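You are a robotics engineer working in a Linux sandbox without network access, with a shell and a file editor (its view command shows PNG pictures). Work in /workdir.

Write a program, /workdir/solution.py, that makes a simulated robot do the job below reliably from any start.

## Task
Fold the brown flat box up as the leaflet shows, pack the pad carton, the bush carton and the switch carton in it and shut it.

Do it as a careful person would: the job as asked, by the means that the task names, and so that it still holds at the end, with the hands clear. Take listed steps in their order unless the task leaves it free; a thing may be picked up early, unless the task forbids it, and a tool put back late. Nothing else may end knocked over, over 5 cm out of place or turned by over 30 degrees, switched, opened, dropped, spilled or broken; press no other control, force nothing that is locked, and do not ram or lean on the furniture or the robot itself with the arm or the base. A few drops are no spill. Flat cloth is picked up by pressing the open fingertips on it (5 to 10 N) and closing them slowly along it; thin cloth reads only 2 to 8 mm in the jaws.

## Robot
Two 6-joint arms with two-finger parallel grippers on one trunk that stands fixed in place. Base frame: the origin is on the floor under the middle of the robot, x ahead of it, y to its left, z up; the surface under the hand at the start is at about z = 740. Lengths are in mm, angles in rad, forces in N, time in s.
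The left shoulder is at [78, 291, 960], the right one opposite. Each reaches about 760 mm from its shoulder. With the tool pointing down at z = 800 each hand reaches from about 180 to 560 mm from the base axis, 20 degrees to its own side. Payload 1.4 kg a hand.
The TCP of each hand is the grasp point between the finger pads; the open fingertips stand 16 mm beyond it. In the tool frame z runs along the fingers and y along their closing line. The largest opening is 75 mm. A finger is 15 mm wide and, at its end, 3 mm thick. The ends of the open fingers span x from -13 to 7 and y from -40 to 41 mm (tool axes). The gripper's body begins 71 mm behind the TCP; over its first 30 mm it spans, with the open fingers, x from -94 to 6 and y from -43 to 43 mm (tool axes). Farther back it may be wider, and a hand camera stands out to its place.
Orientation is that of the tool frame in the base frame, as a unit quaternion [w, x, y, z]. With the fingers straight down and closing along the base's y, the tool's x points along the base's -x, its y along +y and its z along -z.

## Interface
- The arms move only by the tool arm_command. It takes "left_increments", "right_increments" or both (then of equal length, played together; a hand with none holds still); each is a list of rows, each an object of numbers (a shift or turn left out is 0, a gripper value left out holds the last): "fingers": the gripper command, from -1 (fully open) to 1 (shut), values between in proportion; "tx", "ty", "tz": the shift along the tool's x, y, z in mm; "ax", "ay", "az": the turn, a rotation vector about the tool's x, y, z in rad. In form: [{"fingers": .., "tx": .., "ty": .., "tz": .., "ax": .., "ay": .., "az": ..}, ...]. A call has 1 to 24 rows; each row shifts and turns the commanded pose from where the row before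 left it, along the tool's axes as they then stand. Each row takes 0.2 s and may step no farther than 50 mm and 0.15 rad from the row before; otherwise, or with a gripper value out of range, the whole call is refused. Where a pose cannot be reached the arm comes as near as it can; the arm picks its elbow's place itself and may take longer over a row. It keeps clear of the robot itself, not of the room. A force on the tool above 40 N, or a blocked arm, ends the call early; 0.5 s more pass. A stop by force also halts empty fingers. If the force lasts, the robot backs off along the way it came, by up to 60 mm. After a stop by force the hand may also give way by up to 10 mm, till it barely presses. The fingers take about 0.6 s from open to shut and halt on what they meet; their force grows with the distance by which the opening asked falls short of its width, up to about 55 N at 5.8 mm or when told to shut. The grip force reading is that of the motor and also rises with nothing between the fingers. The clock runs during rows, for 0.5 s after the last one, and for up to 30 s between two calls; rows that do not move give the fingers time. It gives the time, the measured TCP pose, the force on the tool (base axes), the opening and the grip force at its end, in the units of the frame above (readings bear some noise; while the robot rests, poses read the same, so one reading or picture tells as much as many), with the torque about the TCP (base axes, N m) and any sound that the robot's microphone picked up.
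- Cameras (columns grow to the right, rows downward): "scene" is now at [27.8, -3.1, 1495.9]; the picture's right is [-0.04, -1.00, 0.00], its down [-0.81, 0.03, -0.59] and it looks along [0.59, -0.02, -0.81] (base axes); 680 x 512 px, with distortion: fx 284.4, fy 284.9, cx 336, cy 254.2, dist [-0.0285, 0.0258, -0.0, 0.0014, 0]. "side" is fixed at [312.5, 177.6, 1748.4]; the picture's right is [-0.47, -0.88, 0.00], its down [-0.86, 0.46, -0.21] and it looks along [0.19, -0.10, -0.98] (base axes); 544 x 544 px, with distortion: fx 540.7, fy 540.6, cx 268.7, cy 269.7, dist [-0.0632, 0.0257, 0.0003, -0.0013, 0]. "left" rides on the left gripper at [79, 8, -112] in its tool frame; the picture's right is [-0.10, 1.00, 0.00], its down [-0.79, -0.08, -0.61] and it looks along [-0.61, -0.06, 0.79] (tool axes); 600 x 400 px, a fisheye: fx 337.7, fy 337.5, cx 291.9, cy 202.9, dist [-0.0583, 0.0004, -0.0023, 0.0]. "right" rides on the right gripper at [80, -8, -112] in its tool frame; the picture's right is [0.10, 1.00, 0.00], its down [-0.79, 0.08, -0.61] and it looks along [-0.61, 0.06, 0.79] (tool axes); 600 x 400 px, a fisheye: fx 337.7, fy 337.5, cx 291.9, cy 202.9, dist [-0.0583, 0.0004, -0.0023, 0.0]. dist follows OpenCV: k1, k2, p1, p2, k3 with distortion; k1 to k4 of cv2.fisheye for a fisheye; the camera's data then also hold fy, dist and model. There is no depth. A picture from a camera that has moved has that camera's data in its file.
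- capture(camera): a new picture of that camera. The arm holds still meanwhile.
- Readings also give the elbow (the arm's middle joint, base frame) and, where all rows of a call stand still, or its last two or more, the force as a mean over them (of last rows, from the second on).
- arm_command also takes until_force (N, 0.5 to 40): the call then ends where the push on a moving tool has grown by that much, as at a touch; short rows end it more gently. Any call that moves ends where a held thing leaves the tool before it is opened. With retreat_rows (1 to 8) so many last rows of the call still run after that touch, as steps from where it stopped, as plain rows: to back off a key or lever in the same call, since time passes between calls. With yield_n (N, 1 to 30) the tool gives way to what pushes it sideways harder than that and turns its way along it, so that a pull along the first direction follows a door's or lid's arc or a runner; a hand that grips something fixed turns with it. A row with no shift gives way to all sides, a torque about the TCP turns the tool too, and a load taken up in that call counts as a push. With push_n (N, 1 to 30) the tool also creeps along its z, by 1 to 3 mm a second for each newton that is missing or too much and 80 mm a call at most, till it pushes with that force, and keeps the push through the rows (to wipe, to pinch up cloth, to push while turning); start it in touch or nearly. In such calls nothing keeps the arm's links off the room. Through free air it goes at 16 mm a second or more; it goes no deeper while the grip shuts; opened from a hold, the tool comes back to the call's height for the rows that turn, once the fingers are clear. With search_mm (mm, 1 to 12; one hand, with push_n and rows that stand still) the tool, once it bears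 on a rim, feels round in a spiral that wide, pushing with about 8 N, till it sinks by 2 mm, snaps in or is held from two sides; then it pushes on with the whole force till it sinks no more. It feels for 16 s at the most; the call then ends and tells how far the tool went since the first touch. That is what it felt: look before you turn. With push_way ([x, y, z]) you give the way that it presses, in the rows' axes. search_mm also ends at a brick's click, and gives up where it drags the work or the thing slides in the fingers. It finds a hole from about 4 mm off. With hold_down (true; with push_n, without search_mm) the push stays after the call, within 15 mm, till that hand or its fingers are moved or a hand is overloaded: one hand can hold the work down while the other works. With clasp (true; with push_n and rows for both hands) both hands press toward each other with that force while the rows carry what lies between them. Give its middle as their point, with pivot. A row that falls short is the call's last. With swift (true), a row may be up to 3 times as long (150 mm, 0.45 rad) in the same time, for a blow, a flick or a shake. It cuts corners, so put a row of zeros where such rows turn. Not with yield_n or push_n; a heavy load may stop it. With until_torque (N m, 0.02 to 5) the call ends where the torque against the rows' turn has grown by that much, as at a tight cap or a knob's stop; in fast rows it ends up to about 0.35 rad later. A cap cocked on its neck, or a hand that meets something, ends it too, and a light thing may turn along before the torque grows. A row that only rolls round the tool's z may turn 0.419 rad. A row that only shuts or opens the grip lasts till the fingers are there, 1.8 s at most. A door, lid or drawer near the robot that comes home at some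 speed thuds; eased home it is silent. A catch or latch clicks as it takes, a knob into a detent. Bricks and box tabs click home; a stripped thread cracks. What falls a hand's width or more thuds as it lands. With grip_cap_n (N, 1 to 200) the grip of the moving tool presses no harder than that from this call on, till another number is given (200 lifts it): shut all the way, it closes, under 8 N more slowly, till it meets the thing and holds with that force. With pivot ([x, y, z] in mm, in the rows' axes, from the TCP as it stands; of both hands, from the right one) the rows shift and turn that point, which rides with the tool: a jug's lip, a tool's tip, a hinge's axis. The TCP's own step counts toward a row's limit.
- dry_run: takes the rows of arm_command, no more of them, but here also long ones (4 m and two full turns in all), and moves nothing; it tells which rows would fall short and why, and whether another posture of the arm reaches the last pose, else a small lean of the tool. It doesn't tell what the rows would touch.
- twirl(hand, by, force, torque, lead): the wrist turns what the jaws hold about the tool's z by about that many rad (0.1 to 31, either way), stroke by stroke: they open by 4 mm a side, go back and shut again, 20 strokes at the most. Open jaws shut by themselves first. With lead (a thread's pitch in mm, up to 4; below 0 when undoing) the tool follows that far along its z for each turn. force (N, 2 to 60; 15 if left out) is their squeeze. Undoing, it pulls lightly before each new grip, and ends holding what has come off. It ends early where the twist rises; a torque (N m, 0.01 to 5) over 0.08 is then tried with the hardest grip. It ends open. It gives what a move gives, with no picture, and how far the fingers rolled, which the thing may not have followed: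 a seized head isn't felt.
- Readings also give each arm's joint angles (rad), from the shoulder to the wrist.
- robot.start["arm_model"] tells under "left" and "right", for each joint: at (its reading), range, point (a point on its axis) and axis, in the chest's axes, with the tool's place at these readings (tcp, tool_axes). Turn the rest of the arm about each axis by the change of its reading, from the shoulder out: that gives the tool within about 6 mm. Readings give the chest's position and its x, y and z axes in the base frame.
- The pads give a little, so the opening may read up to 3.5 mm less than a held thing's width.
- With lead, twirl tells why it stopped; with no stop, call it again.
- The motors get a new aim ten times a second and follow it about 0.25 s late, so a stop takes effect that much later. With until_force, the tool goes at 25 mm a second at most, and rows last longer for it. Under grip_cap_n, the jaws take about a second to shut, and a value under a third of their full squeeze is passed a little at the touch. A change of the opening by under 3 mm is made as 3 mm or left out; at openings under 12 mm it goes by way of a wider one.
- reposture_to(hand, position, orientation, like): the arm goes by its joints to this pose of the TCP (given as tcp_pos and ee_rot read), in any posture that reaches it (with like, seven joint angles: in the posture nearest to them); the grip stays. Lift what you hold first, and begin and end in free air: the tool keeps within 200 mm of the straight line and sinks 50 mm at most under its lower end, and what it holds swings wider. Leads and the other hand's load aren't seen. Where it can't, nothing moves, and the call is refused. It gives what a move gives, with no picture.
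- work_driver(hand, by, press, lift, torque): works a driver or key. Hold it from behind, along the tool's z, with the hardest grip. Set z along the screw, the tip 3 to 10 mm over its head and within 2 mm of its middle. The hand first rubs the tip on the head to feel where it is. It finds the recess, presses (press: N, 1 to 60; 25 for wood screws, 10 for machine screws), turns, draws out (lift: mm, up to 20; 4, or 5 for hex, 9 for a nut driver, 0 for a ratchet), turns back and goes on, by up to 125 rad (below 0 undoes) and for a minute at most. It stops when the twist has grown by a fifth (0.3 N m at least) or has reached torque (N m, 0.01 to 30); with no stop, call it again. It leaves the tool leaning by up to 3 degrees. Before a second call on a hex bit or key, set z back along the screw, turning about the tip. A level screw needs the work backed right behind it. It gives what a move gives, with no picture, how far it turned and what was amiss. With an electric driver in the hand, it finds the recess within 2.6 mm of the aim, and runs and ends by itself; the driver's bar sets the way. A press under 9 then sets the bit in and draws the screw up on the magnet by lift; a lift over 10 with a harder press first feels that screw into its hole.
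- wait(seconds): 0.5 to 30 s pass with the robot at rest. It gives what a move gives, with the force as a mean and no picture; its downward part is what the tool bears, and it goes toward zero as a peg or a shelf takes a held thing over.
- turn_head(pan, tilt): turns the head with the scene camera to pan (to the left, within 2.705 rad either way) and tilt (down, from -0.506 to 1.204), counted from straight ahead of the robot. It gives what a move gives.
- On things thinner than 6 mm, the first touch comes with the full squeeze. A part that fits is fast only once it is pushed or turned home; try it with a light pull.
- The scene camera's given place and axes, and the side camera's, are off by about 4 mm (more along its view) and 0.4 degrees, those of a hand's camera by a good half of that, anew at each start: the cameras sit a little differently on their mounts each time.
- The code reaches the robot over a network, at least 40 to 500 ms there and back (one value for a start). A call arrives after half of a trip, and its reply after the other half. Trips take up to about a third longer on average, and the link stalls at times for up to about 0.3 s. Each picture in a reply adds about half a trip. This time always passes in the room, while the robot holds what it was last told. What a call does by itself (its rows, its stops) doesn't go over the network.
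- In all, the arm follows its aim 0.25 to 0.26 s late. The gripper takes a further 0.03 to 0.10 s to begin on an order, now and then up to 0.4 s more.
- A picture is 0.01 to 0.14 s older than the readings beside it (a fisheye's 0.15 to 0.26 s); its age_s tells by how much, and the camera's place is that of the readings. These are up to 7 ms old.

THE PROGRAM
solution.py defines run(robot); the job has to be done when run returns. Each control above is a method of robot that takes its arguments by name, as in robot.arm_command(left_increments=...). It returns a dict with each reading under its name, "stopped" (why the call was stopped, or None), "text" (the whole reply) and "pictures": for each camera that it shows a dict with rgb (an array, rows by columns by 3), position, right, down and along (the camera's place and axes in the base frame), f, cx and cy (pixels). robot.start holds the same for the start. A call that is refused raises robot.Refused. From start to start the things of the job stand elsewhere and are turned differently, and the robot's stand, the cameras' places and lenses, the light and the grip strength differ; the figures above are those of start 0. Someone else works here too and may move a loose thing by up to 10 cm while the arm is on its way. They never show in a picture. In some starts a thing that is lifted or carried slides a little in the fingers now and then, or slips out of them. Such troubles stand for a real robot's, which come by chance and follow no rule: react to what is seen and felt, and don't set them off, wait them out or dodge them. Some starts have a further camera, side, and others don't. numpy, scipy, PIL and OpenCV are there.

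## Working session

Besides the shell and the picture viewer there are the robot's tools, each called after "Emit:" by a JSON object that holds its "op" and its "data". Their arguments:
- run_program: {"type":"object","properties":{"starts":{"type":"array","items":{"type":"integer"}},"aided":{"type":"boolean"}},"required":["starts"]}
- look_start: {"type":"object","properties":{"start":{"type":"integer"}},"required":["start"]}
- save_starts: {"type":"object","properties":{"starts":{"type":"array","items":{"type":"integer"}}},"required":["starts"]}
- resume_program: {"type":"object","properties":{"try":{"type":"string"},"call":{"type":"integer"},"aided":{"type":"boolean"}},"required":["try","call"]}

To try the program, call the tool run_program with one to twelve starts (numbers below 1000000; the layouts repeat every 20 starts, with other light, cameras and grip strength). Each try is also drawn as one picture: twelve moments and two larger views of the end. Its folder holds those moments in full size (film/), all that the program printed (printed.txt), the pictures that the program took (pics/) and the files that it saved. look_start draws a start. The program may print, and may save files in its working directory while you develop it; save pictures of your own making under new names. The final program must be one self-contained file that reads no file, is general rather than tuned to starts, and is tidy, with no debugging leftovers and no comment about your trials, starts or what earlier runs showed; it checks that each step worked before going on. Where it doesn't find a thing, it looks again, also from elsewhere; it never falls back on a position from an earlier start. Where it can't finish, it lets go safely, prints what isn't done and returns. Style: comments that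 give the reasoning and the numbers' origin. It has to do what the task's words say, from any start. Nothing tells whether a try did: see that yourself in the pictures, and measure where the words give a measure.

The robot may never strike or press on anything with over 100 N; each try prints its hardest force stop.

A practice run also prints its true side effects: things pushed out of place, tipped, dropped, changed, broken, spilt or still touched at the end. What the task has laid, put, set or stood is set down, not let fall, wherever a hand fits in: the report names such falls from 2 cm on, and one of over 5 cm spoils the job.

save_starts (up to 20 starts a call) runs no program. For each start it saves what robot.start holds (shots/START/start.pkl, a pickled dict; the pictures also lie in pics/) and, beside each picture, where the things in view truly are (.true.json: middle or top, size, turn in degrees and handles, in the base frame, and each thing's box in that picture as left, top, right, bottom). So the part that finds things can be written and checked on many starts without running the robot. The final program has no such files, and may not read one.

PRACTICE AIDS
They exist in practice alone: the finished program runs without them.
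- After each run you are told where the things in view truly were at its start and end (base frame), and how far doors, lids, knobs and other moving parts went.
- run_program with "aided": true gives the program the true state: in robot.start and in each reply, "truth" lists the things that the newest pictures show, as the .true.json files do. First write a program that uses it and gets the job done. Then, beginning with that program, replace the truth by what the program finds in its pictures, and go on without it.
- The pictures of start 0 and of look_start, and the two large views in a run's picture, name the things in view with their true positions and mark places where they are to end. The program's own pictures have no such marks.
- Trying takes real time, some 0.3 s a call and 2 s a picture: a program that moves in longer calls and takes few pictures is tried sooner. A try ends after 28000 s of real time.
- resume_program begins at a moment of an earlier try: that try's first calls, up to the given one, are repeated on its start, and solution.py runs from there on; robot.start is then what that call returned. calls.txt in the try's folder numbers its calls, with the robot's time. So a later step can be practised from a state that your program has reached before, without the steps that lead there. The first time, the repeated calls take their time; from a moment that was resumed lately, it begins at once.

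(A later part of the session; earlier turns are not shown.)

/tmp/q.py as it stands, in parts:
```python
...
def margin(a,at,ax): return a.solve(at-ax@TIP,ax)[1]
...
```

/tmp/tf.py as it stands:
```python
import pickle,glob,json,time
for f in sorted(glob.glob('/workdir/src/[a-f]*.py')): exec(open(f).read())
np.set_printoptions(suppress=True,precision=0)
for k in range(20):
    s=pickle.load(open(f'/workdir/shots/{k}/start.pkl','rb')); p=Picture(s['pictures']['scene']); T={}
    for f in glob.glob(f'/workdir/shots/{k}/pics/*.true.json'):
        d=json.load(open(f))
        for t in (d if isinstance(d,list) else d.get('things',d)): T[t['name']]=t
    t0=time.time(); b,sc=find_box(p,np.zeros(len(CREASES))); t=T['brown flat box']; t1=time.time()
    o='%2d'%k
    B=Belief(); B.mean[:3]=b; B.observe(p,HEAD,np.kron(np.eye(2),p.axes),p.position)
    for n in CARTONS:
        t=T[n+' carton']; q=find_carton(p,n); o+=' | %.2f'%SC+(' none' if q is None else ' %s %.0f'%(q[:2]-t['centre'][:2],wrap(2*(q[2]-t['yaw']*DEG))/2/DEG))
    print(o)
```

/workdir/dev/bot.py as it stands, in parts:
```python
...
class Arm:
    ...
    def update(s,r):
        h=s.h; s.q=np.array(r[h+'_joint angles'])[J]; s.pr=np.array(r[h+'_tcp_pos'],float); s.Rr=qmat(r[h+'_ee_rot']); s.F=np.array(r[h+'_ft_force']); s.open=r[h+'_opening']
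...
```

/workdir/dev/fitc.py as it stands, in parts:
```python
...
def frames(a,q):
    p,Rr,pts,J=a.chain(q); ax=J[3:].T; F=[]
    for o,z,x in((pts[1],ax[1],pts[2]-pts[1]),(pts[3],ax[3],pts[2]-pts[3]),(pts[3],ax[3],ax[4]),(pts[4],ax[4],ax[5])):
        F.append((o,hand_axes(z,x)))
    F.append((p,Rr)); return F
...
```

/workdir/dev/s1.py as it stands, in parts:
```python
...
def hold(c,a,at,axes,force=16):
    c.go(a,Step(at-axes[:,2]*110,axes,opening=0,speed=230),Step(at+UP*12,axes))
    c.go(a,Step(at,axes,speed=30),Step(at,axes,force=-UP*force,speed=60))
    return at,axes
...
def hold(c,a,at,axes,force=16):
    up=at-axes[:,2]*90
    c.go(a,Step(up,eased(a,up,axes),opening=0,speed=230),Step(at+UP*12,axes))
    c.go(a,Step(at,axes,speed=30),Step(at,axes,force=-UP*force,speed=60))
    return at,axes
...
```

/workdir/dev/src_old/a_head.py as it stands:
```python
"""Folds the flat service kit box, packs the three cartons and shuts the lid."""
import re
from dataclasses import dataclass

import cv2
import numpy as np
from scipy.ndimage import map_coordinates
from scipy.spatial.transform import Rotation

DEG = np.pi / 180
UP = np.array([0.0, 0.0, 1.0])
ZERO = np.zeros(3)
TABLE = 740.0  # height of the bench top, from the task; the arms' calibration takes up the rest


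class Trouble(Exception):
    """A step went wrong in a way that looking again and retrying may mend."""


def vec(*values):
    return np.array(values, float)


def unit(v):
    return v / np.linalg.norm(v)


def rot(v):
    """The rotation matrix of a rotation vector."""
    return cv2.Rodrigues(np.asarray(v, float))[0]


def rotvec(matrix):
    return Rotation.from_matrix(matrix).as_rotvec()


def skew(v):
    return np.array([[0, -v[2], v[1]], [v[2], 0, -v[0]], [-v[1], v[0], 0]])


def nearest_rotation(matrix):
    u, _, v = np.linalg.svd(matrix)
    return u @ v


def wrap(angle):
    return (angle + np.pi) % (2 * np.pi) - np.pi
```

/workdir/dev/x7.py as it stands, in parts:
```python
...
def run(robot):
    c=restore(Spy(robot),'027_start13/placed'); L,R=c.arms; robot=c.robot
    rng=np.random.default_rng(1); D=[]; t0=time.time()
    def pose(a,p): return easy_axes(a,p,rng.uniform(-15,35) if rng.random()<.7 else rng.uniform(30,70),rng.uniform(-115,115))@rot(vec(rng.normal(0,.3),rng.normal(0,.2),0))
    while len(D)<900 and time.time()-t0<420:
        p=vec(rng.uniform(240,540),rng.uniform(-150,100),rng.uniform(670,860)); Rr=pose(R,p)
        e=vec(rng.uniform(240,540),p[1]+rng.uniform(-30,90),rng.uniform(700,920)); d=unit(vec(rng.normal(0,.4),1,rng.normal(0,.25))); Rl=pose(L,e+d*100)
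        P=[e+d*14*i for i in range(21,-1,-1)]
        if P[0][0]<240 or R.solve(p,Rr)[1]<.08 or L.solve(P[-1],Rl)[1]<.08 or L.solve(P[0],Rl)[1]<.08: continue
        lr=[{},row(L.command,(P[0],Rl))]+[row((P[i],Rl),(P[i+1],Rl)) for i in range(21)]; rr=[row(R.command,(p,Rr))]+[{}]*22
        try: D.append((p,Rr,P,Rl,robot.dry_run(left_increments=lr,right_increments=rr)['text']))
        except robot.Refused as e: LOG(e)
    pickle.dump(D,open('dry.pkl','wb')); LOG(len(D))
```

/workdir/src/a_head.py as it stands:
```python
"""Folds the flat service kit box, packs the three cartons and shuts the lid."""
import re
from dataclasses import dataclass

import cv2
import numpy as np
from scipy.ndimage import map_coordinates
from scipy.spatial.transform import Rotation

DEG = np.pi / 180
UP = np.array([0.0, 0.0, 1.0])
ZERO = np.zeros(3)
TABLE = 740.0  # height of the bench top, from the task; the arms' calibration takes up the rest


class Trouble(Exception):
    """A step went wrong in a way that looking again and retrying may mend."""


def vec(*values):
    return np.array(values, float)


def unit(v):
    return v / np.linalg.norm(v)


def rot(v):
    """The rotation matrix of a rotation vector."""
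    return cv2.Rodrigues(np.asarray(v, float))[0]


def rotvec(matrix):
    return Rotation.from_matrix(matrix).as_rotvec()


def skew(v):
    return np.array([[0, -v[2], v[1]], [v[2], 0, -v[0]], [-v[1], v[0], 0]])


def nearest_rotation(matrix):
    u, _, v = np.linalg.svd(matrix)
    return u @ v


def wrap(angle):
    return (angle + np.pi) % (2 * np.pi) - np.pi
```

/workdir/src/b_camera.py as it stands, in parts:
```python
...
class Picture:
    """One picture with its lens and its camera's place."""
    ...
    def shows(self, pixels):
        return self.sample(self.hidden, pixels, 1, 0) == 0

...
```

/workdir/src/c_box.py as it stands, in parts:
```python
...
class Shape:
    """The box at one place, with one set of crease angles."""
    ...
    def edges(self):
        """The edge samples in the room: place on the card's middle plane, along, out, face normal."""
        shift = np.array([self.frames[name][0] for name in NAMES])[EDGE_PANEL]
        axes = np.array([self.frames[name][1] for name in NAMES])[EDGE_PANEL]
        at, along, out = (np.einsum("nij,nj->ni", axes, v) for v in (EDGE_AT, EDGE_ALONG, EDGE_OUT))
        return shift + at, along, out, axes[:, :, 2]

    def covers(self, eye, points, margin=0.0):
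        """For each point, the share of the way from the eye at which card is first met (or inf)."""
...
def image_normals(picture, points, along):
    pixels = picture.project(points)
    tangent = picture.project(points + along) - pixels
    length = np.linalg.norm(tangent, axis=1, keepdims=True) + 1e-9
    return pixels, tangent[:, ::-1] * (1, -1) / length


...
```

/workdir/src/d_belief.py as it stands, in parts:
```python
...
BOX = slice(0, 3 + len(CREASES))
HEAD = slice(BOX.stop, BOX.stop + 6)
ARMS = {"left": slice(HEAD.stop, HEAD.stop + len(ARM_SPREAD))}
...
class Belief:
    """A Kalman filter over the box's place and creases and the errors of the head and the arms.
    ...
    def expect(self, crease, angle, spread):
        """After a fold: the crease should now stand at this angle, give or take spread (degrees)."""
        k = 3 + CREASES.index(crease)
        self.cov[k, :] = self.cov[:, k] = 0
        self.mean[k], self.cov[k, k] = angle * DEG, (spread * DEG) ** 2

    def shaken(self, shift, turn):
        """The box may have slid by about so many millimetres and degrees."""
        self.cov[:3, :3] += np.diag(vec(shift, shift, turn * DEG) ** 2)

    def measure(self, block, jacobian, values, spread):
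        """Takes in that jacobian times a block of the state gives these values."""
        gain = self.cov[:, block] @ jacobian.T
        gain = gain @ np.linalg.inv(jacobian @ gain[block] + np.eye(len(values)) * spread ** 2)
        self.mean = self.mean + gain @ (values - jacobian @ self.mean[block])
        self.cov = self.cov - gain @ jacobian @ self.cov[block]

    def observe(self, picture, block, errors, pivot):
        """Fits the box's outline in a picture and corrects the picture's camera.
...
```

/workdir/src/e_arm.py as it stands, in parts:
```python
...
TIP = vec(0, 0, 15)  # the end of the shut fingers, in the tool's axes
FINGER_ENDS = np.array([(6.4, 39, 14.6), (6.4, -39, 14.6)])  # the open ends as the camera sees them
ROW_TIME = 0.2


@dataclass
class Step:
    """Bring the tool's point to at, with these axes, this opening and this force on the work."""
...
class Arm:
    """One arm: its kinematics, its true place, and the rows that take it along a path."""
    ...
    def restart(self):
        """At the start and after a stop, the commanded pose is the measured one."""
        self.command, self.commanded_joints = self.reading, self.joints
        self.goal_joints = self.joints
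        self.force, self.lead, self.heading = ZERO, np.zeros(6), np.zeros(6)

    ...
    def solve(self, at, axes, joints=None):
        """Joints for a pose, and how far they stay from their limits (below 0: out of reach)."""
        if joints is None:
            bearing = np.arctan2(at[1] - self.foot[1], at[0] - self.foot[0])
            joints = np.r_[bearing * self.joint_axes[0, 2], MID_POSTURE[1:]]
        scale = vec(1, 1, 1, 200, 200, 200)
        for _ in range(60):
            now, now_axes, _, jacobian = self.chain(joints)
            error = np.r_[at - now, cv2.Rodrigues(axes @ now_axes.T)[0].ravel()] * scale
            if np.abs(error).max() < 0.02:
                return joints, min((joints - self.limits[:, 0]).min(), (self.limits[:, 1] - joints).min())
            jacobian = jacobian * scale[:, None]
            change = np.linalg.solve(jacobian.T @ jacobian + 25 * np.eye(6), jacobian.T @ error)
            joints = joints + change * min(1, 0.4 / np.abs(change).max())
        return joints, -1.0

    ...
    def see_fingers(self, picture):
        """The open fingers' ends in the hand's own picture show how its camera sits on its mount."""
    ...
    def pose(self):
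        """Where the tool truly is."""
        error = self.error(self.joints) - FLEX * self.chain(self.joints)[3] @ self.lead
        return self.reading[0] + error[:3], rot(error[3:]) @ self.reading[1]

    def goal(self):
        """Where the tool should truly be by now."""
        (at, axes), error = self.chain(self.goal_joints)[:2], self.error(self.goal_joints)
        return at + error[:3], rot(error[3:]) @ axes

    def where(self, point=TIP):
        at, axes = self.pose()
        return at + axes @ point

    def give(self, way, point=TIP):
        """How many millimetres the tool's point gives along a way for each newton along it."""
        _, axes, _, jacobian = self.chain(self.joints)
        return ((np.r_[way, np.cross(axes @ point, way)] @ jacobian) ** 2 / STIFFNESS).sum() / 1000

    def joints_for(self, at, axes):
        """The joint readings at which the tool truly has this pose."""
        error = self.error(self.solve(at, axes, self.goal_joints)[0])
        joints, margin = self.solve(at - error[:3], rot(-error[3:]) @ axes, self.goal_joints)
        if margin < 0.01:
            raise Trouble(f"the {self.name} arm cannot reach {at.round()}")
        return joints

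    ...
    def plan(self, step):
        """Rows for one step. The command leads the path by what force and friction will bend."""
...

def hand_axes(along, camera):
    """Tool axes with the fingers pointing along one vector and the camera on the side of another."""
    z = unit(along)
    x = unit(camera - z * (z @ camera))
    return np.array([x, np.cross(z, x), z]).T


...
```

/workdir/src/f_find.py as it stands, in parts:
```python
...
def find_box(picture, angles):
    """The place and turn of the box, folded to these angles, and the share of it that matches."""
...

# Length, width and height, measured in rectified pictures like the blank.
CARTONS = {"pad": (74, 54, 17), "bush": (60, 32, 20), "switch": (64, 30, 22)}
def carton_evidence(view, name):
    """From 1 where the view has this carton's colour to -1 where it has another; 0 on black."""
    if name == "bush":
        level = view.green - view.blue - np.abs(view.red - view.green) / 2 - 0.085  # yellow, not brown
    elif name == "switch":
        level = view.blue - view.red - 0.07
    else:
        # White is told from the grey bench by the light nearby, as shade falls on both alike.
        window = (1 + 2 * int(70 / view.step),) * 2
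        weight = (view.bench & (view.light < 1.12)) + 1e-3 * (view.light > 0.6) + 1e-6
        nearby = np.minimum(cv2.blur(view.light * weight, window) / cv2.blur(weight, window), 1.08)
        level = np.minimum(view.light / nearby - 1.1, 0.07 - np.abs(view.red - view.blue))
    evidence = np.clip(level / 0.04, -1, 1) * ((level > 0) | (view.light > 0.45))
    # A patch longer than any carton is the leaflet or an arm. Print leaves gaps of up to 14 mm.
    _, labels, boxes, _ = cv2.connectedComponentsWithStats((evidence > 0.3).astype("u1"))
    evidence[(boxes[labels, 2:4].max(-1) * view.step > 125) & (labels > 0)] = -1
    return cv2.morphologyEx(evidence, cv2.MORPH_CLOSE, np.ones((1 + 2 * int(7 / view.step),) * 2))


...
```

```bash
cd /workdir; sed -i 's/0.07 - np.abs(view.red - view.blue))/0.11 - np.abs(view.red - view.blue))/' src/f_find.py; python3 /tmp/tf.py | cut -c1-10 | paste - - - - - - - - - -
python3 - <<'E'
s=open('/workdir/src/d_belief.py').read()
s=s.replace('''    def measure(self, block''','''    def put(self, place):
        """The box was found anew, to within a cell and a step of find_box's search."""
        self.cov[:3, :] = self.cov[:, :3] = 0
        self.mean[:3] = place
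        self.shaken(10, 3)

    def scan(self, picture, ranges):
        """Tries creases at all angles of their ranges and takes those whose edges show best.

        Unlike observe, this also sees card that stands in front of card.
        """
        values, best = self.mean[BOX].copy(), (-np.inf, None)
        creases = [CREASES.index(crease) for crease in ranges]
        moved = MOVED_BY[EDGE_PANEL][:, creases].any(1)
        for angles in itertools.product(*ranges.values()):
            values[np.add(creases, 3)] = np.multiply(angles, DEG)
            shape = Shape(values)
            at, along, out, _ = (part[moved] for part in shape.edges())
            free = np.isinf(shape.covers(picture.position, at + out))
            pixels, normals = image_normals(picture, at[free], along[free])
            seen = picture.shows(pixels)
            # Plain card shows a contrast under 0.08, an edge one of 0.3 or more.
            contrast = picture.contrast(pixels[seen], normals[seen])
            best = max(best, ((np.tanh(contrast / 0.3) - 0.4).sum(), angles))
        for crease, angle in zip(ranges, best[1]):
            self.expect(crease, angle, 4)

    def measure(self, block''')
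open('/workdir/src/d_belief.py','w').write(s.rstrip()+'\n\n\n')
s=open('/workdir/src/a_head.py').read()
s=s.replace("import re\nfrom dataclasses import dataclass\n","import itertools\nimport re\nfrom dataclasses import dataclass, replace\n")
s=s.replace('''def rot(v):''','''def lean(way, toward, angle):
    """A way turned by so many degrees toward another that is square to it."""
    return way * np.cos(angle * DEG) + toward * np.sin(angle * DEG)


def rot(v):''')
s=s.replace("ZERO = np.zeros(3)\n","AHEAD = np.array([1.0, 0.0, 0.0])\nZERO = np.zeros(3)\n")
open('/workdir/src/a_head.py','w').write(s)
s=open('/workdir/src/e_arm.py').read()
s=s.replace('''    def joints_for(self''','''    def margin(self, at, axes, point=TIP):
        """How far the joints stay from their limits (rad) with the tool's point at this place."""
        error = self.error(self.goal_joints)
        return self.solve(at - axes @ point - error[:3], rot(-error[3:]) @ axes)[1]

    def away(self, at):
        return unit((at - self.foot) * (1, 1, 0))

    def easy_axes(self, at, tilt=0.0, roll=0.0):
        """The hand tilted away from the arm's foot, and rolled so that its camera goes outward."""
        camera = rot(-UP * self.side * roll * DEG) @ -self.away(at)
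        return rot(np.cross(self.away(at), UP) * tilt * DEG) @ hand_axes(-UP, camera)

    def off(self, step, shift, **changes):
        """A step through free air, shifted from another. It tilts outward if its reach needs it."""
        at, point = step.at + shift, TIP if step.point is None else step.point
        tilted = (rot(np.cross(self.away(at), UP) * tilt * DEG) @ step.axes for tilt in range(0, 60, 4))
        axes = next((axes for axes in tilted if self.margin(at, axes, point) > 0.15), step.axes)
        return replace(step, **{"at": at, "axes": axes, "force": None, "speed": FAST, **changes})

    def joints_for(self''')
i=s.index("def hand_axes")
s=s[:i]+'''def hand_axes(along, camera, pitch=0.0):
    """Tool axes with the fingers along one way and the camera to another, then pitched toward it."""
    z = unit(along)
    x = unit(camera - z * (z @ camera))
    return np.array([x, np.cross(z, x), z]).T @ rot(vec(0, pitch * DEG, 0))


'''
s=s.replace("ROW_TIME = 0.2\n","ROW_TIME = 0.2\nFAST = 230.0  # mm a second: just under a row's limit\n")
open('/workdir/src/e_arm.py','w').write(s)
E
cat > src/g_cell.py <<'E'
# ---------------------------------------------------------------- the robot as a whole

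PARKED = vec(300, 420, 950)  # the left hand's place out of the head's view of the box
WIDE = vec(180, 540, 1000)  # and out of its view of the whole bench


class Cell:
    """The robot's controls, with both arms and the belief kept up to date.

    The blank lies with its lid to the right or to the left. All moves are written for the right
    and mirrored for the left: front is the arm at the box's front wall, back the one at its lid.
    """

    def __init__(self, robot):
        self.robot, self.belief = robot, Belief()
        self.left, self.right = (Arm(robot.start, name, self.belief) for name in ("left", "right"))
        self.arms = (self.left, self.right)
        self.mirror, self.bench_edge, self.clicks = 1, None, 0

    @property
    def front(self):
        return self.arms[::self.mirror][0]

    @property
    def back(self):
        return self.arms[::self.mirror][1]

    def other(self, arm):
        return self.right if arm is self.left else self.left

    def way(self, x, y, z=0.0):
        """A way in the box's axes, in the room."""
        return rot(UP * self.belief.mean[2]) @ vec(x, y, z)

    def at(self, x, y, z=0.0):
        """A point in the box's axes, in the room."""
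        return vec(*self.belief.mean[:2], TABLE) + self.way(x, y, z)

    def place(self, x, y=0.0, turn=0.0):
        """A place for the box, mirrored. Unturned, it lies straight across the bench."""
        return vec(x, y * self.mirror, (90 + self.mirror * (90 + turn)) * DEG)

    def read(self, reply):
        for arm in self.arms:
            arm.read(reply)
        self.clicks += reply["text"].count("click")

    def move(self, paths, tries=6, **options):
        """Takes each arm along its steps, two arms step for step together."""
        before = [dict(vars(arm)) for arm in paths]
        rows, ends = {arm: [] for arm in paths}, []
        try:
            for steps in zip(*paths.values()):
                for arm, step in zip(paths, steps):
                    rows[arm] += arm.plan(step)
                ends.append(max(map(len, rows.values())))
                for some in rows.values():
                    some += [{}] * (ends[-1] - len(some))
        except Trouble:
            for arm, state in zip(paths, before):
                vars(arm).update(state)
            raise
        for first in range(0, ends[-1], 24):
            chunk = {arm.name + "_increments": rows[arm][first:first + 24] for arm in paths}
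            reply = self.robot.arm_command(**chunk, **options)
            self.read(reply)
            if not reply["stopped"] and "out of reach" not in reply["text"]:
                continue
            pressing = {arm: [arm.step] for arm in self.arms if arm not in paths and arm.force.any()}
            for arm in self.arms:
                arm.restart()
            # Card that slides between the fingers passes for a thing lost: press on and carry on.
            row = re.search(r"row (\d+).*held thing left", reply["stopped"] or "")
            if not row or not tries:
                raise Trouble(reply["stopped"] or "out of reach")
            if pressing:
                self.move(pressing, tries - 1)
            done = np.searchsorted(ends, first + int(row[1]))
            return self.move({arm: steps[done:] for arm, steps in paths.items()}, tries - 1, **options)

    def go(self, arm, *steps, **options):
        self.move({arm: steps}, **options)

    def pause(self, seconds):
        self.read(self.robot.wait(seconds=seconds))

    def grip(self, arm, step, force, least):
        """Shuts the fingers at this step, and checks that at least so many mm lie between them."""
        self.go(arm, *[replace(step, opening=0)] * 4, grip_cap_n=force)
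        if arm.opening < least:
            raise Trouble(f"the {arm.name} hand shut on nothing")

    def park(self, *arms, at=PARKED, opening=None):
        self.move({arm: [Step(at * (1, arm.side, 1), hand_axes(-UP, -arm.away(at * (1, arm.side, 1))),
                              opening=opening, speed=FAST)] for arm in arms or self.arms})

    def back_off(self):
        """Eases both hands where they are, lets go, draws them out along their fingers and parks."""
        for arm in self.arms:
            at, axes = arm.pose()
            here, opening = Step(at, axes, ZERO, speed=60), min(arm.opening + 20, 75)
            out = arm.off(here, -60 * axes[:, 2], speed=100)
            self.go(arm, here, *[replace(here, opening=opening)] * 2, out,
                    arm.off(out, UP * max(0, PARKED[2] - out.at[2])))
        self.park()

    def picture(self, camera):
        return Picture(self.robot.capture(camera=camera)["pictures"][camera])

    def fit(self, picture, arm=None):
        """Fits the box in a picture from the head or a hand, and tells whether it was there."""
        if arm is None:
            view = HEAD, np.kron(np.eye(2), picture.axes), picture.position
        else:
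            arm.see_fingers(picture)
            view = ARMS[arm.name], arm.errors(arm.joints, camera=True), arm.reading[0]
        return self.belief.observe(picture, *view)[0] > 0

    def look(self, arm):
        """Checks the box's place from this hand. Someone may have moved it meanwhile."""
        self.belief.shaken(3, 1)
        if not (self.fit(self.picture(arm.name), arm) or self.fit(self.picture("scene"))):
            raise Trouble("the box is not where it was")

    def survey(self, *scans):
        """Finds the box with the head, wherever it lies, and scans creases whose angles are in doubt."""
        self.belief.shaken(4, 1)
        picture = self.picture("scene")
        raw = picture.position, picture.axes
        if not self.fit(picture):
            place, share = find_box(picture, self.belief.mean[BOX][3:])
            if share < 0.5:
                raise Trouble("the box is not in view")
            self.belief.put(place)
            picture.position, picture.axes = raw
            self.fit(picture)
        if scans:
            for ranges in scans:
                self.belief.scan(picture, ranges)
            picture.position, picture.axes = raw
            self.fit(picture)
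        return picture


E
cat > src/h_moves.py <<'E'
# ---------------------------------------------------------------- ways of working the card
#
# A crease bends like a spring up to 17 degrees and yields under a steady torque from there on.
# Let go, it keeps about 0.6 of what it was bent beyond those 17, and 5 to 8 degrees more if it was
# held for ten seconds. So a panel that is to stand square has to be folded almost flat.

YIELD_TORQUE = 100.0  # N mm, for a side or the front wall


def springback(top):
    """The angle at which a crease comes to rest after it was folded to top."""
    return 0.585 * (top - 17)


class Crease:
    """One of the base's creases, seen from its end. Angles: 0 lies flat outward, 90 is upright."""

    def __init__(self, cell, x, y, out):
        self.cell, self.spot, self.outward = cell, (x, y, CARD / 2), out

    @property
    def hinge(self):
        return self.cell.at(*self.spot)

    def way(self, angle=0.0):
        return lean(self.cell.way(*self.outward), UP, angle)

    def plane(self, out, up):
        return self.way() * out + UP * up

    def at(self, radius, angle):
        """A point on the panel's outer face."""
        return self.hinge + radius * self.way(angle) - CARD / 2 * self.way(angle + 90)

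    def polar(self, point):
        """The radius and the panel's angle at which its outer face touches a point."""
        out, up = (point - self.hinge) @ self.way(), (point - self.hinge)[2]
        radius = np.hypot(out, up)
        return radius, (np.arctan2(up, out) / DEG + 90) % 360 - 90 + CARD / 2 / radius / DEG

    def hand(self, slant, camera=-AHEAD, pitch=0.0):
        """Tool axes that close across the crease, the hand leaning outward by slant."""
        return hand_axes(self.way(270 - slant), camera - self.way() * (self.way() @ camera), pitch)

    def fingertip(self, axes, opening, outer=True):
        """The inner edge of the outer or the inner finger's end, in the tool's axes."""
        return TIP + (0, np.sign(axes[:, 1] @ self.way()) * (1 if outer else -1) * opening / 2, 0)


class Sweep:
    """Leads a fingertip round a crease.

    The arm gives by several mm a newton, so what the tip lags tells how much force was missing,
    and that is added for the next step.
    """

    def __init__(self, cell, arm, crease, axes, point, extra):
        self.cell, self.arm, self.crease, self.axes, self.point = cell, arm, crease, axes, point
        self.extra = vec(extra, 0)  # along the arc and along the crease

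    def step(self, at, force=None, speed=120, opening=None):
        return Step(at, self.axes, self.point, opening, force, speed)

    def reached(self):
        return self.crease.polar(self.arm.where(self.point))

    def to(self, angle, at, force, gain):
        ways = np.array([self.crease.way(angle + 90), np.cross(UP, self.crease.way())])
        self.cell.go(self.arm, self.step(at, force + self.extra @ ways))
        lag = ways @ (at - self.arm.where(self.point))
        self.extra = self.extra + gain * lag / [self.arm.give(way, self.point) for way in ways]
        return lag[0]


class Hold:
    """A hand that hovers over the card, and then presses it onto the bench with its fingertips."""

    def __init__(self, cell, arm, spot, axes, opening):
        self.cell, self.arm, self.spot = cell, arm, spot
        self.pose = Step(ZERO, axes, lowest_corner(axes, 0) * (1, 0, 1), opening)
        cell.go(arm, arm.off(self.step(), -90 * axes[:, 2]), self.step(8))

    def step(self, height=0.0, **changes):
        return replace(self.pose, at=self.cell.at(*self.spot, CARD + height), **changes)

    def press(self, force, sideways=ZERO):
        self.cell.go(self.arm, self.step(speed=30), self.step(force=sideways - UP * force, speed=60))

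    def leave(self):
        self.cell.go(self.arm, self.step(speed=60), self.step(15, speed=60),
                     self.arm.off(self.step(), -90 * self.pose.axes[:, 2]))


def stance(cell, heading, pitch):
    """Axes of an upright hand whose camera is so many degrees round from straight ahead."""
    return hand_axes(-UP, rot(UP * cell.mirror * heading * DEG) @ AHEAD, pitch)


def lowest_corner(axes, opening):
    corners = np.array([(x, y * (opening / 2 + wall), 16)
                        for x in (-5, 7) for wall in (0, 2.5) for y in (1, -1)])
    return corners[(corners @ axes[2]).argmin()]


def touch_bench(cell, arm, step, opening):
    """Sets a fingertip on the bench, whose height is known, and so corrects the arm's own."""
    cell.go(arm, replace(step, at=step.at + UP * 4, speed=40),
            replace(step, at=step.at - UP * 2, force=-UP * 2, speed=20))
    corner, errors = lowest_corner(step.axes, opening), arm.errors(arm.joints)
    row = (errors[:3] - skew(arm.pose()[1] @ corner) @ errors[3:])[2:]
    height = arm.where(corner)[2] - TABLE + 0.05 * arm.felt[2]
    cell.belief.measure(ARMS[arm.name], row, row @ cell.belief.mean[ARMS[arm.name]] - height, 0.4)


def flick(cell, crease, axes, opening, width, push, angles, hold):
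    """Lifts a flat panel, which no finger gets under, by the friction of a pad on its cut edge.

    The fingertip slides along the bench against the edge, pushes toward the crease and takes the
    edge up through the angles. It leaves the panel sprung back to a gap that a finger fits in.
    """
    arm, out = cell.front, crease.way()
    corner = lowest_corner(axes, opening)
    point = crease.fingertip(axes, opening) + (corner[0] if abs(axes[2, 0]) > 0.05 else 1, 0, 1)
    sweep = Sweep(cell, arm, crease, axes, point, 1)

    def edge(beyond=0.0, height=0.0):
        return crease.at(width + beyond, 0) + UP * ((point - corner) @ axes[2] + height)

    cell.go(arm, arm.off(sweep.step(edge(6), opening=opening), UP * 70), sweep.step(edge(6, 12)))
    cell.look(arm)
    touch_bench(cell, arm, sweep.step(edge(5)), opening)
    hold.press(17, out * max(push - 4, 0) / 2)
    cell.go(arm, sweep.step(edge(), -out * 5 - UP * 3, 20), sweep.step(edge(0, -2), -out * 4 - UP * 5, 20),
            sweep.step(edge(), -out * push - UP * 2, 20))
    for angle in angles:
        lift = YIELD_TORQUE * min(angle / 17, 1) / width
        force = lift * crease.way(angle + 90) - push * crease.way(angle)
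        for _ in range(3):
            if sweep.to(angle, crease.at(width, angle), force, (0.8, 0.4)) < (7, 3)[angle == angles[-1]]:
                break
    # Let go at once, the edge would snap off the pad. So it is led back down as the push eases.
    rest = springback(angles[-1]) - 1
    half = (angles[-1] + rest) / 2
    force = 0.7 * (YIELD_TORQUE / width * crease.way(half + 90) - push * crease.way(half))
    cell.go(arm, sweep.step(crease.at(width, half), force, 200),
            sweep.step(crease.at(width, rest), -0.3 * push * crease.way(rest), 200),
            sweep.step(crease.at(width + 8, rest), speed=60))
    return point, rest


def roll_over(cell, arm, name, root, out, along, radius, top, seconds, pitches=(0,)):
    """Takes an ear or a wing between the fingers and folds it to top by rolling the hand.

    root is the point of the crease that the fingertips are level with, out the way from there into
    the flat panel and along the way on along the crease, toward the hand.
    """
    def frame():
        shift, axes = cell.belief.shape().frames[PANELS[name][0]]
        return shift + axes @ vec(*root, 0), axes @ vec(*out, 0), axes @ vec(*along, 0), axes[:, 2]

    def step(angle, opening, back=0.0, roll=None, speed=100):
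        axes = hand_axes(-crease, side * lean(flat, inward, angle if roll is None else roll), pitch)
        return Step(centre + radius * lean(flat, inward, angle) + back * crease, axes, TIP, opening, None, speed)

    centre, flat, crease, inward = frame()
    start = cell.belief.angle(name)
    # The wrist may not roll all the way. It then starts part way round and the shutting jaws
    # bring the panel there.
    choices = []
    for side, pitch in itertools.product((1, -1), pitches):
        angles = list(itertools.takewhile(lambda angle: arm.margin(step(angle, 0).at, step(angle, 0).axes) > 0.14,
                                          range(top, int(start) - 10, -8)))
        if angles:
            choices.append((max(angles[-1], start, 0) + abs(pitch) / 2, max(angles[-1], start), side, pitch))
    if not choices:
        raise Trouble(f"the {arm.name} hand cannot roll over {name}")
    _, first, side, pitch = min(choices)
    middle, opening = (start + first) / 2, min(75, 46 + 0.7 * (first - start))
    cell.go(arm, arm.off(step(middle, opening, roll=first), crease * 70))
    cell.look(arm)
    centre, flat, crease, inward = frame()
    cell.go(arm, step(middle, opening, roll=first, speed=80), step(first, 30, speed=40), *[step(first, 16)] * 2)
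    cell.grip(arm, step(first, 0), 200, 1)
    cell.go(arm, *[step(angle, 0) for angle in np.linspace(first, top, 14)[1:]])
    cell.pause(seconds)
    held, rest = arm.opening > 1, springback(top) + 2
    cell.go(arm, *[step(angle, 0) for angle in np.linspace(top, rest, 6)[1:]], *[step(rest, 30)] * 2,
            step(rest, 30, 30), arm.off(step(rest, 30), crease * 70))
    cell.belief.expect(name, 90, 3)
    cell.belief.shaken(4, 1)
    if not held:
        raise Trouble(f"{name} slipped out of the fingers")


def drag_spots(cell, goal):
    """For each arm a spot on the flat ends of the blank that it can press all the way to the goal."""
    def fits(arm, spot):
        ends = [drag_step(arm, place, spot).at for place in (cell.belief.mean[:3], goal)]
        return all(at[0] > max(cell.bench_edge + 15, 250) and 240 < np.linalg.norm((at - arm.foot)[:2]) < 530
                   for at in ends)

    # Far apart, the two fingers turn the blank best.
    lines = {cell.front: (-155, -100, -40), cell.back: (275, 225, 170)}
    spots = {arm: next((spot[::-1] for spot in itertools.product(ys, (0, 40, -40, 70, -70))
                        if fits(arm, spot[::-1])), None) for arm, ys in lines.items()}
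    return {arm: spot for arm, spot in spots.items() if spot}


def drag_step(arm, place, spot, shift=ZERO, **changes):
    at = vec(*place[:2], TABLE + CARD) + rot(UP * place[2]) @ vec(*spot, 0)
    tilt = np.clip((np.linalg.norm((at - arm.foot)[:2]) - 430) / 4.3, 0, 30)  # upright, it reaches 485 mm
    return Step(at + shift, arm.easy_axes(at, tilt, 30), **changes)


def drag(cell, goal):
    """Slides the blank under both hands' fingertips. Their pads grip it better than the bench does."""
    spots, press = drag_spots(cell, goal), -9 * UP
    if not spots:
        raise Trouble("the blank is out of reach")

    def each(steps):
        cell.move({arm: steps(arm) for arm in spots})

    def step(arm, share, shift=ZERO, **changes):
        return drag_step(arm, start + change * share, spots[arm], shift, **changes)

    start, change = cell.belief.mean[:3].copy(), 0
    each(lambda arm: [step(arm, 0, UP * 100, opening=0, speed=FAST)])
    cell.look(next(iter(spots)))
    start = cell.belief.mean[:3].copy()
    change = np.r_[goal[:2] - start[:2], wrap(goal[2] - start[2])]
    each(lambda arm: [step(arm, 0, UP * 12), step(arm, 0, speed=30), step(arm, 0, force=press, speed=60)])
    landed = {arm: (arm.where() - step(arm, 0).at) * (1, 1, 0) for arm in spots}
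    count = 1 + int(max(np.linalg.norm(step(arm, 1).at - step(arm, 0).at) for arm in spots) / 12)

    def pull(arm, share):
        """Too little for the bench's friction of 0.45, so that the blank never runs past its goal."""
        return 0.35 * 9 * unit(step(arm, share).at - step(arm, share - 1 / count).at + 1e-6)

    each(lambda arm: [step(arm, share, landed[arm], force=press + pull(arm, share), speed=70)
                      for share in np.arange(1, count + 1) / count])
    pulls = {arm: pull(arm, 1) for arm in spots}
    for _ in range(4):
        short = {arm: (step(arm, 1, landed[arm]).at - arm.where()) * (1, 1, 0) for arm in spots}
        if max(map(np.linalg.norm, short.values())) < 4:
            break
        pulls = {arm: pulls[arm] + short[arm] / 8 for arm in spots}  # the arms give 8 mm a newton
        each(lambda arm: [step(arm, 1, landed[arm], force=press + pulls[arm], speed=20)])
    end = {arm: (arm.where() - step(arm, 1).at) * (1, 1, 0) for arm in spots}
    each(lambda arm: [step(arm, 1, end[arm], force=press), step(arm, 1, end[arm], speed=60),
                      step(arm, 1, end[arm] + UP * 15, speed=60), step(arm, 1, UP * 130)])
    cell.belief.mean[:3] = start + change
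    cell.belief.shaken(10, 3)


def lies_at(cell, goal, shift, turn):
    place = cell.belief.mean[:3]
    return np.linalg.norm(place[:2] - goal[:2]) < shift and abs(wrap(place[2] - goal[2])) < turn * DEG


def bring(cell, goal):
    """Drags the blank till it lies within 10 mm and 3 degrees of the goal."""
    for _ in range(4):
        if lies_at(cell, goal, 10, 3):
            return
        drag(cell, goal)
        if not all([cell.fit(cell.picture(arm.name), arm) for arm in cell.arms]):
            cell.park()
            cell.survey()
    if not lies_at(cell, goal, 15, 5):
        raise Trouble("the blank does not follow the fingers")


E
```

```text
 0 | 0.42 	 1 | 0.94 	 2 | 0.82 	 3 | 0.48 	 4 | 0.69 	 5 | 0.60 	 6 | 0.94 	 7 | 0.49 	 8 | 0.74 	 9 | 0.92 
10 | 0.94 	11 | 0.92 	12 | 0.45 	13 | 0.97 	14 | 0.94 	15 | 0.94 	16 | 0.95 	17 | 0.94 	18 | 0.95 	19 | 0.86 
```

```bash
cd /workdir; ls -la . src dev dev/src_old; wc -l src/* dev/*.py
```

```text
.:
total 52
drwxr-xr-x  8 agent agent 4096 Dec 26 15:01 .
drwxr-xr-x 22 root  root  4096 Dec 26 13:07 ..
drwxr-xr-x  3 agent agent 4096 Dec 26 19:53 dev
-rw-r--r--  1 agent agent    0 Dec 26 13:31 log.txt
drwxr-xr-x  2 agent agent 4096 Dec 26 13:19 pics
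drwxr-xr-x 87 agent agent 4096 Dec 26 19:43 runs
drwxr-xr-x 22 agent agent 4096 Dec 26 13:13 shots
-rw-r--r--  1 agent agent   41 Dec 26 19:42 solution.py
drwxr-xr-x  2 agent agent 4096 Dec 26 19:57 src
drwxr-xr-x  3 agent agent 4096 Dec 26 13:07 start0
-rw-r--r--  1 agent agent  472 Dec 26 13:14 tab.py
-rw-r--r--  1 agent agent  727 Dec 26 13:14 tab2.py

dev:
total 1452
drwxr-xr-x 3 agent agent    4096 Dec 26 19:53 .
drwxr-xr-x 8 agent agent    4096 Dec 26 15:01 ..
-rw-r--r-- 1 agent agent    1596 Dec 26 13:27 base.py
-rw-r--r-- 1 agent agent    4189 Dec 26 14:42 bot.py
-rw-r--r-- 1 agent agent    3036 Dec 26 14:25 bot2.py
-rw-r--r-- 1 agent agent   16396 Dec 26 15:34 bound.pkl
-rw-r--r-- 1 agent agent 1102596 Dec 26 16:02 bound2.pkl
-rw-r--r-- 1 agent agent     645 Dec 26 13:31 cal4.pkl
-rw-r--r-- 1 agent agent    1906 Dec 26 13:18 camlib.py
-rw-r--r-- 1 agent agent     542 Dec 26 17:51 chk.sh
-rw-r--r-- 1 agent agent     889 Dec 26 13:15 e1.py
-rw-r--r-- 1 agent agent    2800 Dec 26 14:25 e10.py
-rw-r--r-- 1 agent agent    1801 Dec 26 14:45 e11.py
-rw-r--r-- 1 agent agent     980 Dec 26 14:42 e12.py
-rw-r--r-- 1 agent agent    1190 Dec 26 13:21 e2.py
-rw-r--r-- 1 agent agent     765 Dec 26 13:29 e3.py
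-rw-r--r-- 1 agent agent    1378 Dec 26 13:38 e4.py
-rw-r--r-- 1 agent agent    1085 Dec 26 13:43 e5.py
-rw-r--r-- 1 agent agent    1410 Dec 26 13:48 e6.py
-rw-r--r-- 1 agent agent    1234 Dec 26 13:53 e7.py
-rw-r--r-- 1 agent agent    1549 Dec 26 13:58 e8.py
-rw-r--r-- 1 agent agent    2021 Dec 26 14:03 e9.py
-rw-r--r-- 1 agent agent    1730 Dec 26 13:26 errm.py
-rw-r--r-- 1 agent agent    2784 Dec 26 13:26 errm2.py
-rw-r--r-- 1 agent agent     157 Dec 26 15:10 fake.py
-rw-r--r-- 1 agent agent    4375 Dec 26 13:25 fit0.py
-rw-r--r-- 1 agent agent    1167 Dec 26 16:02 fitc.py
-rw-r--r-- 1 agent agent    1822 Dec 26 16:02 fitc2.py
-rw-r--r-- 1 agent agent    5497 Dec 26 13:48 geo.py
-rw-r--r-- 1 agent agent    2018 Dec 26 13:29 grip.py
-rw-r--r-- 1 agent agent    3355 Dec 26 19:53 h.py
-rw-r--r-- 1 agent agent    1500 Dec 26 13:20 kin.py
-rw-r--r-- 1 agent agent      76 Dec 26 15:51 last.sh
-rw-r--r-- 1 agent agent    1641 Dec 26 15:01 lib.py
-rw-r--r-- 1 agent agent     209 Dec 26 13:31 mkcal.py
-rw-r--r-- 1 agent agent     521 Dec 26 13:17 mont.py
-rw-r--r-- 1 agent agent    6998 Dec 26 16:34 o.py
-rw-r--r-- 1 agent agent     379 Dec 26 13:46 off.py
-rw-r--r-- 1 agent agent     904 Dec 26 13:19 ortho.py
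-rw-r--r-- 1 agent agent    1153 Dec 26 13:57 plot.py
-rw-r--r-- 1 agent agent     741 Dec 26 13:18 rect.py
-rw-r--r-- 1 agent agent    8111 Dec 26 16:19 s1.py
-rw-r--r-- 1 agent agent   16799 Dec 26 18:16 s2.py
-rw-r--r-- 1 agent agent    6461 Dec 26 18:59 s3.py
-rw-r--r-- 1 agent agent   11954 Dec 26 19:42 s4.py
-rw-r--r-- 1 agent agent     575 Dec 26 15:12 sh.py
-rw-r--r-- 1 agent agent     979 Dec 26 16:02 spheres.pkl
drwxr-xr-x 2 agent agent    4096 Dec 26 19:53 src_old
-rw-r--r-- 1 agent agent    1457 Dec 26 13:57 stiff.py
-rw-r--r-- 1 agent agent     608 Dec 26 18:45 t.py
-rw-r--r-- 1 agent agent    1166 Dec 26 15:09 x1.py
-rw-r--r-- 1 agent agent    3468 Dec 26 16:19 x10.py
-rw-r--r-- 1 agent agent    1844 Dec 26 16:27 x11.py
-rw-r--r-- 1 agent agent    2714 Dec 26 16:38 x12.py
-rw-r--r-- 1 agent agent    1589 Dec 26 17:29 x13.py
-rw-r--r-- 1 agent agent     638 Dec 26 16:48 x14.py
-rw-r--r-- 1 agent agent     434 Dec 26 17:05 x15.py
-rw-r--r-- 1 agent agent     465 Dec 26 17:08 x16.py
-rw-r--r-- 1 agent agent     305 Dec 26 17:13 x17.py
-rw-r--r-- 1 agent agent     467 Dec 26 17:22 x18.py
-rw-r--r-- 1 agent agent     758 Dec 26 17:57 x19.py
-rw-r--r-- 1 agent agent    1024 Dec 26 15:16 x2.py
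-rw-r--r-- 1 agent agent     664 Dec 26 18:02 x20.py
-rw-r--r-- 1 agent agent     465 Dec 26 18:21 x21.py
-rw-r--r-- 1 agent agent     395 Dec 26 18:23 x22.py
-rw-r--r-- 1 agent agent    1302 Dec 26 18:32 x23.py
-rw-r--r-- 1 agent agent     547 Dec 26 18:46 x24.py
-rw-r--r-- 1 agent agent     465 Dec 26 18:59 x25.py
-rw-r--r-- 1 agent agent     378 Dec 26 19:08 x26.py
-rw-r--r-- 1 agent agent     171 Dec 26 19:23 x27.py
-rw-r--r-- 1 agent agent    2669 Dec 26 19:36 x28.py
-rw-r--r-- 1 agent agent    1949 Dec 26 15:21 x3.py
-rw-r--r-- 1 agent agent    2293 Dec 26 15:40 x4.py
-rw-r--r-- 1 agent agent    2035 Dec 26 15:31 x5.py
-rw-r--r-- 1 agent agent    1061 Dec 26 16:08 x6.py
-rw-r--r-- 1 agent agent    1297 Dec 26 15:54 x7.py
-rw-r--r-- 1 agent agent    1360 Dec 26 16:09 x8.py
-rw-r--r-- 1 agent agent     909 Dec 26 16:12 x9.py

dev/src_old:
total 52
drwxr-xr-x 2 agent agent  4096 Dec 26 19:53 .
drwxr-xr-x 3 agent agent  4096 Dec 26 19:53 ..
-rw-r--r-- 1 agent agent  1055 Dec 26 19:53 a_head.py
-rw-r--r-- 1 agent agent  3418 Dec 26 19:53 b_camera.py
-rw-r--r-- 1 agent agent  8067 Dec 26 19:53 c_box.py
-rw-r--r-- 1 agent agent  5028 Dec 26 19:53 d_belief.py
-rw-r--r-- 1 agent agent 10209 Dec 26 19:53 e_arm.py
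-rw-r--r-- 1 agent agent  1854 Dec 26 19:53 f_find.py
-rw-r--r-- 1 agent agent  3148 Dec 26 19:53 g_cell.py

src:
total 80
drwxr-xr-x 2 agent agent  4096 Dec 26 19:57 .
drwxr-xr-x 8 agent agent  4096 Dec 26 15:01 ..
-rw-r--r-- 1 agent agent  1294 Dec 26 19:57 a_head.py
-rw-r--r-- 1 agent agent  3492 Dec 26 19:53 b_camera.py
-rw-r--r-- 1 agent agent  8253 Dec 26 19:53 c_box.py
-rw-r--r-- 1 agent agent  6386 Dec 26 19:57 d_belief.py
-rw-r--r-- 1 agent agent 11165 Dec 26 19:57 e_arm.py
-rw-r--r-- 1 agent agent  6176 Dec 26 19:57 f_find.py
-rw-r--r-- 1 agent agent  6263 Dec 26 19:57 g_cell.py
-rw-r--r-- 1 agent agent 13085 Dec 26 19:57 h_moves.py
    56 src/a_head.py
    66 src/b_camera.py
   169 src/c_box.py
   129 src/d_belief.py
   211 src/e_arm.py
   115 src/f_find.py
   144 src/g_cell.py
   273 src/h_moves.py
    37 dev/base.py
    78 dev/bot.py
    51 dev/bot2.py
    40 dev/camlib.py
    18 dev/e1.py
    45 dev/e10.py
    28 dev/e11.py
    13 dev/e12.py
    25 dev/e2.py
    16 dev/e3.py
    25 dev/e4.py
    23 dev/e5.py
    25 dev/e6.py
    19 dev/e7.py
    26 dev/e8.py
    36 dev/e9.py
    28 dev/errm.py
    43 dev/errm2.py
     3 dev/fake.py
    77 dev/fit0.py
    22 dev/fitc.py
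    21 dev/fitc2.py
    84 dev/geo.py
    29 dev/grip.py
    53 dev/h.py
    30 dev/kin.py
    28 dev/lib.py
     2 dev/mkcal.py
    11 dev/mont.py
   109 dev/o.py
     6 dev/off.py
    19 dev/ortho.py
    15 dev/plot.py
    13 dev/rect.py
   118 dev/s1.py
   280 dev/s2.py
    96 dev/s3.py
   141 dev/s4.py
     7 dev/sh.py
    22 dev/stiff.py
     9 dev/t.py
    17 dev/x1.py
    49 dev/x10.py
    27 dev/x11.py
    42 dev/x12.py
    28 dev/x13.py
    12 dev/x14.py
    10 dev/x15.py
    12 dev/x16.py
     8 dev/x17.py
    11 dev/x18.py
    14 dev/x19.py
    16 dev/x2.py
    14 dev/x20.py
    12 dev/x21.py
    10 dev/x22.py
    23 dev/x23.py
    13 dev/x24.py
    11 dev/x25.py
     9 dev/x26.py
     6 dev/x27.py
    35 dev/x28.py
    30 dev/x3.py
    32 dev/x4.py
    26 dev/x5.py
    16 dev/x6.py
    16 dev/x7.py
    21 dev/x8.py
    11 dev/x9.py
  3465 total
```

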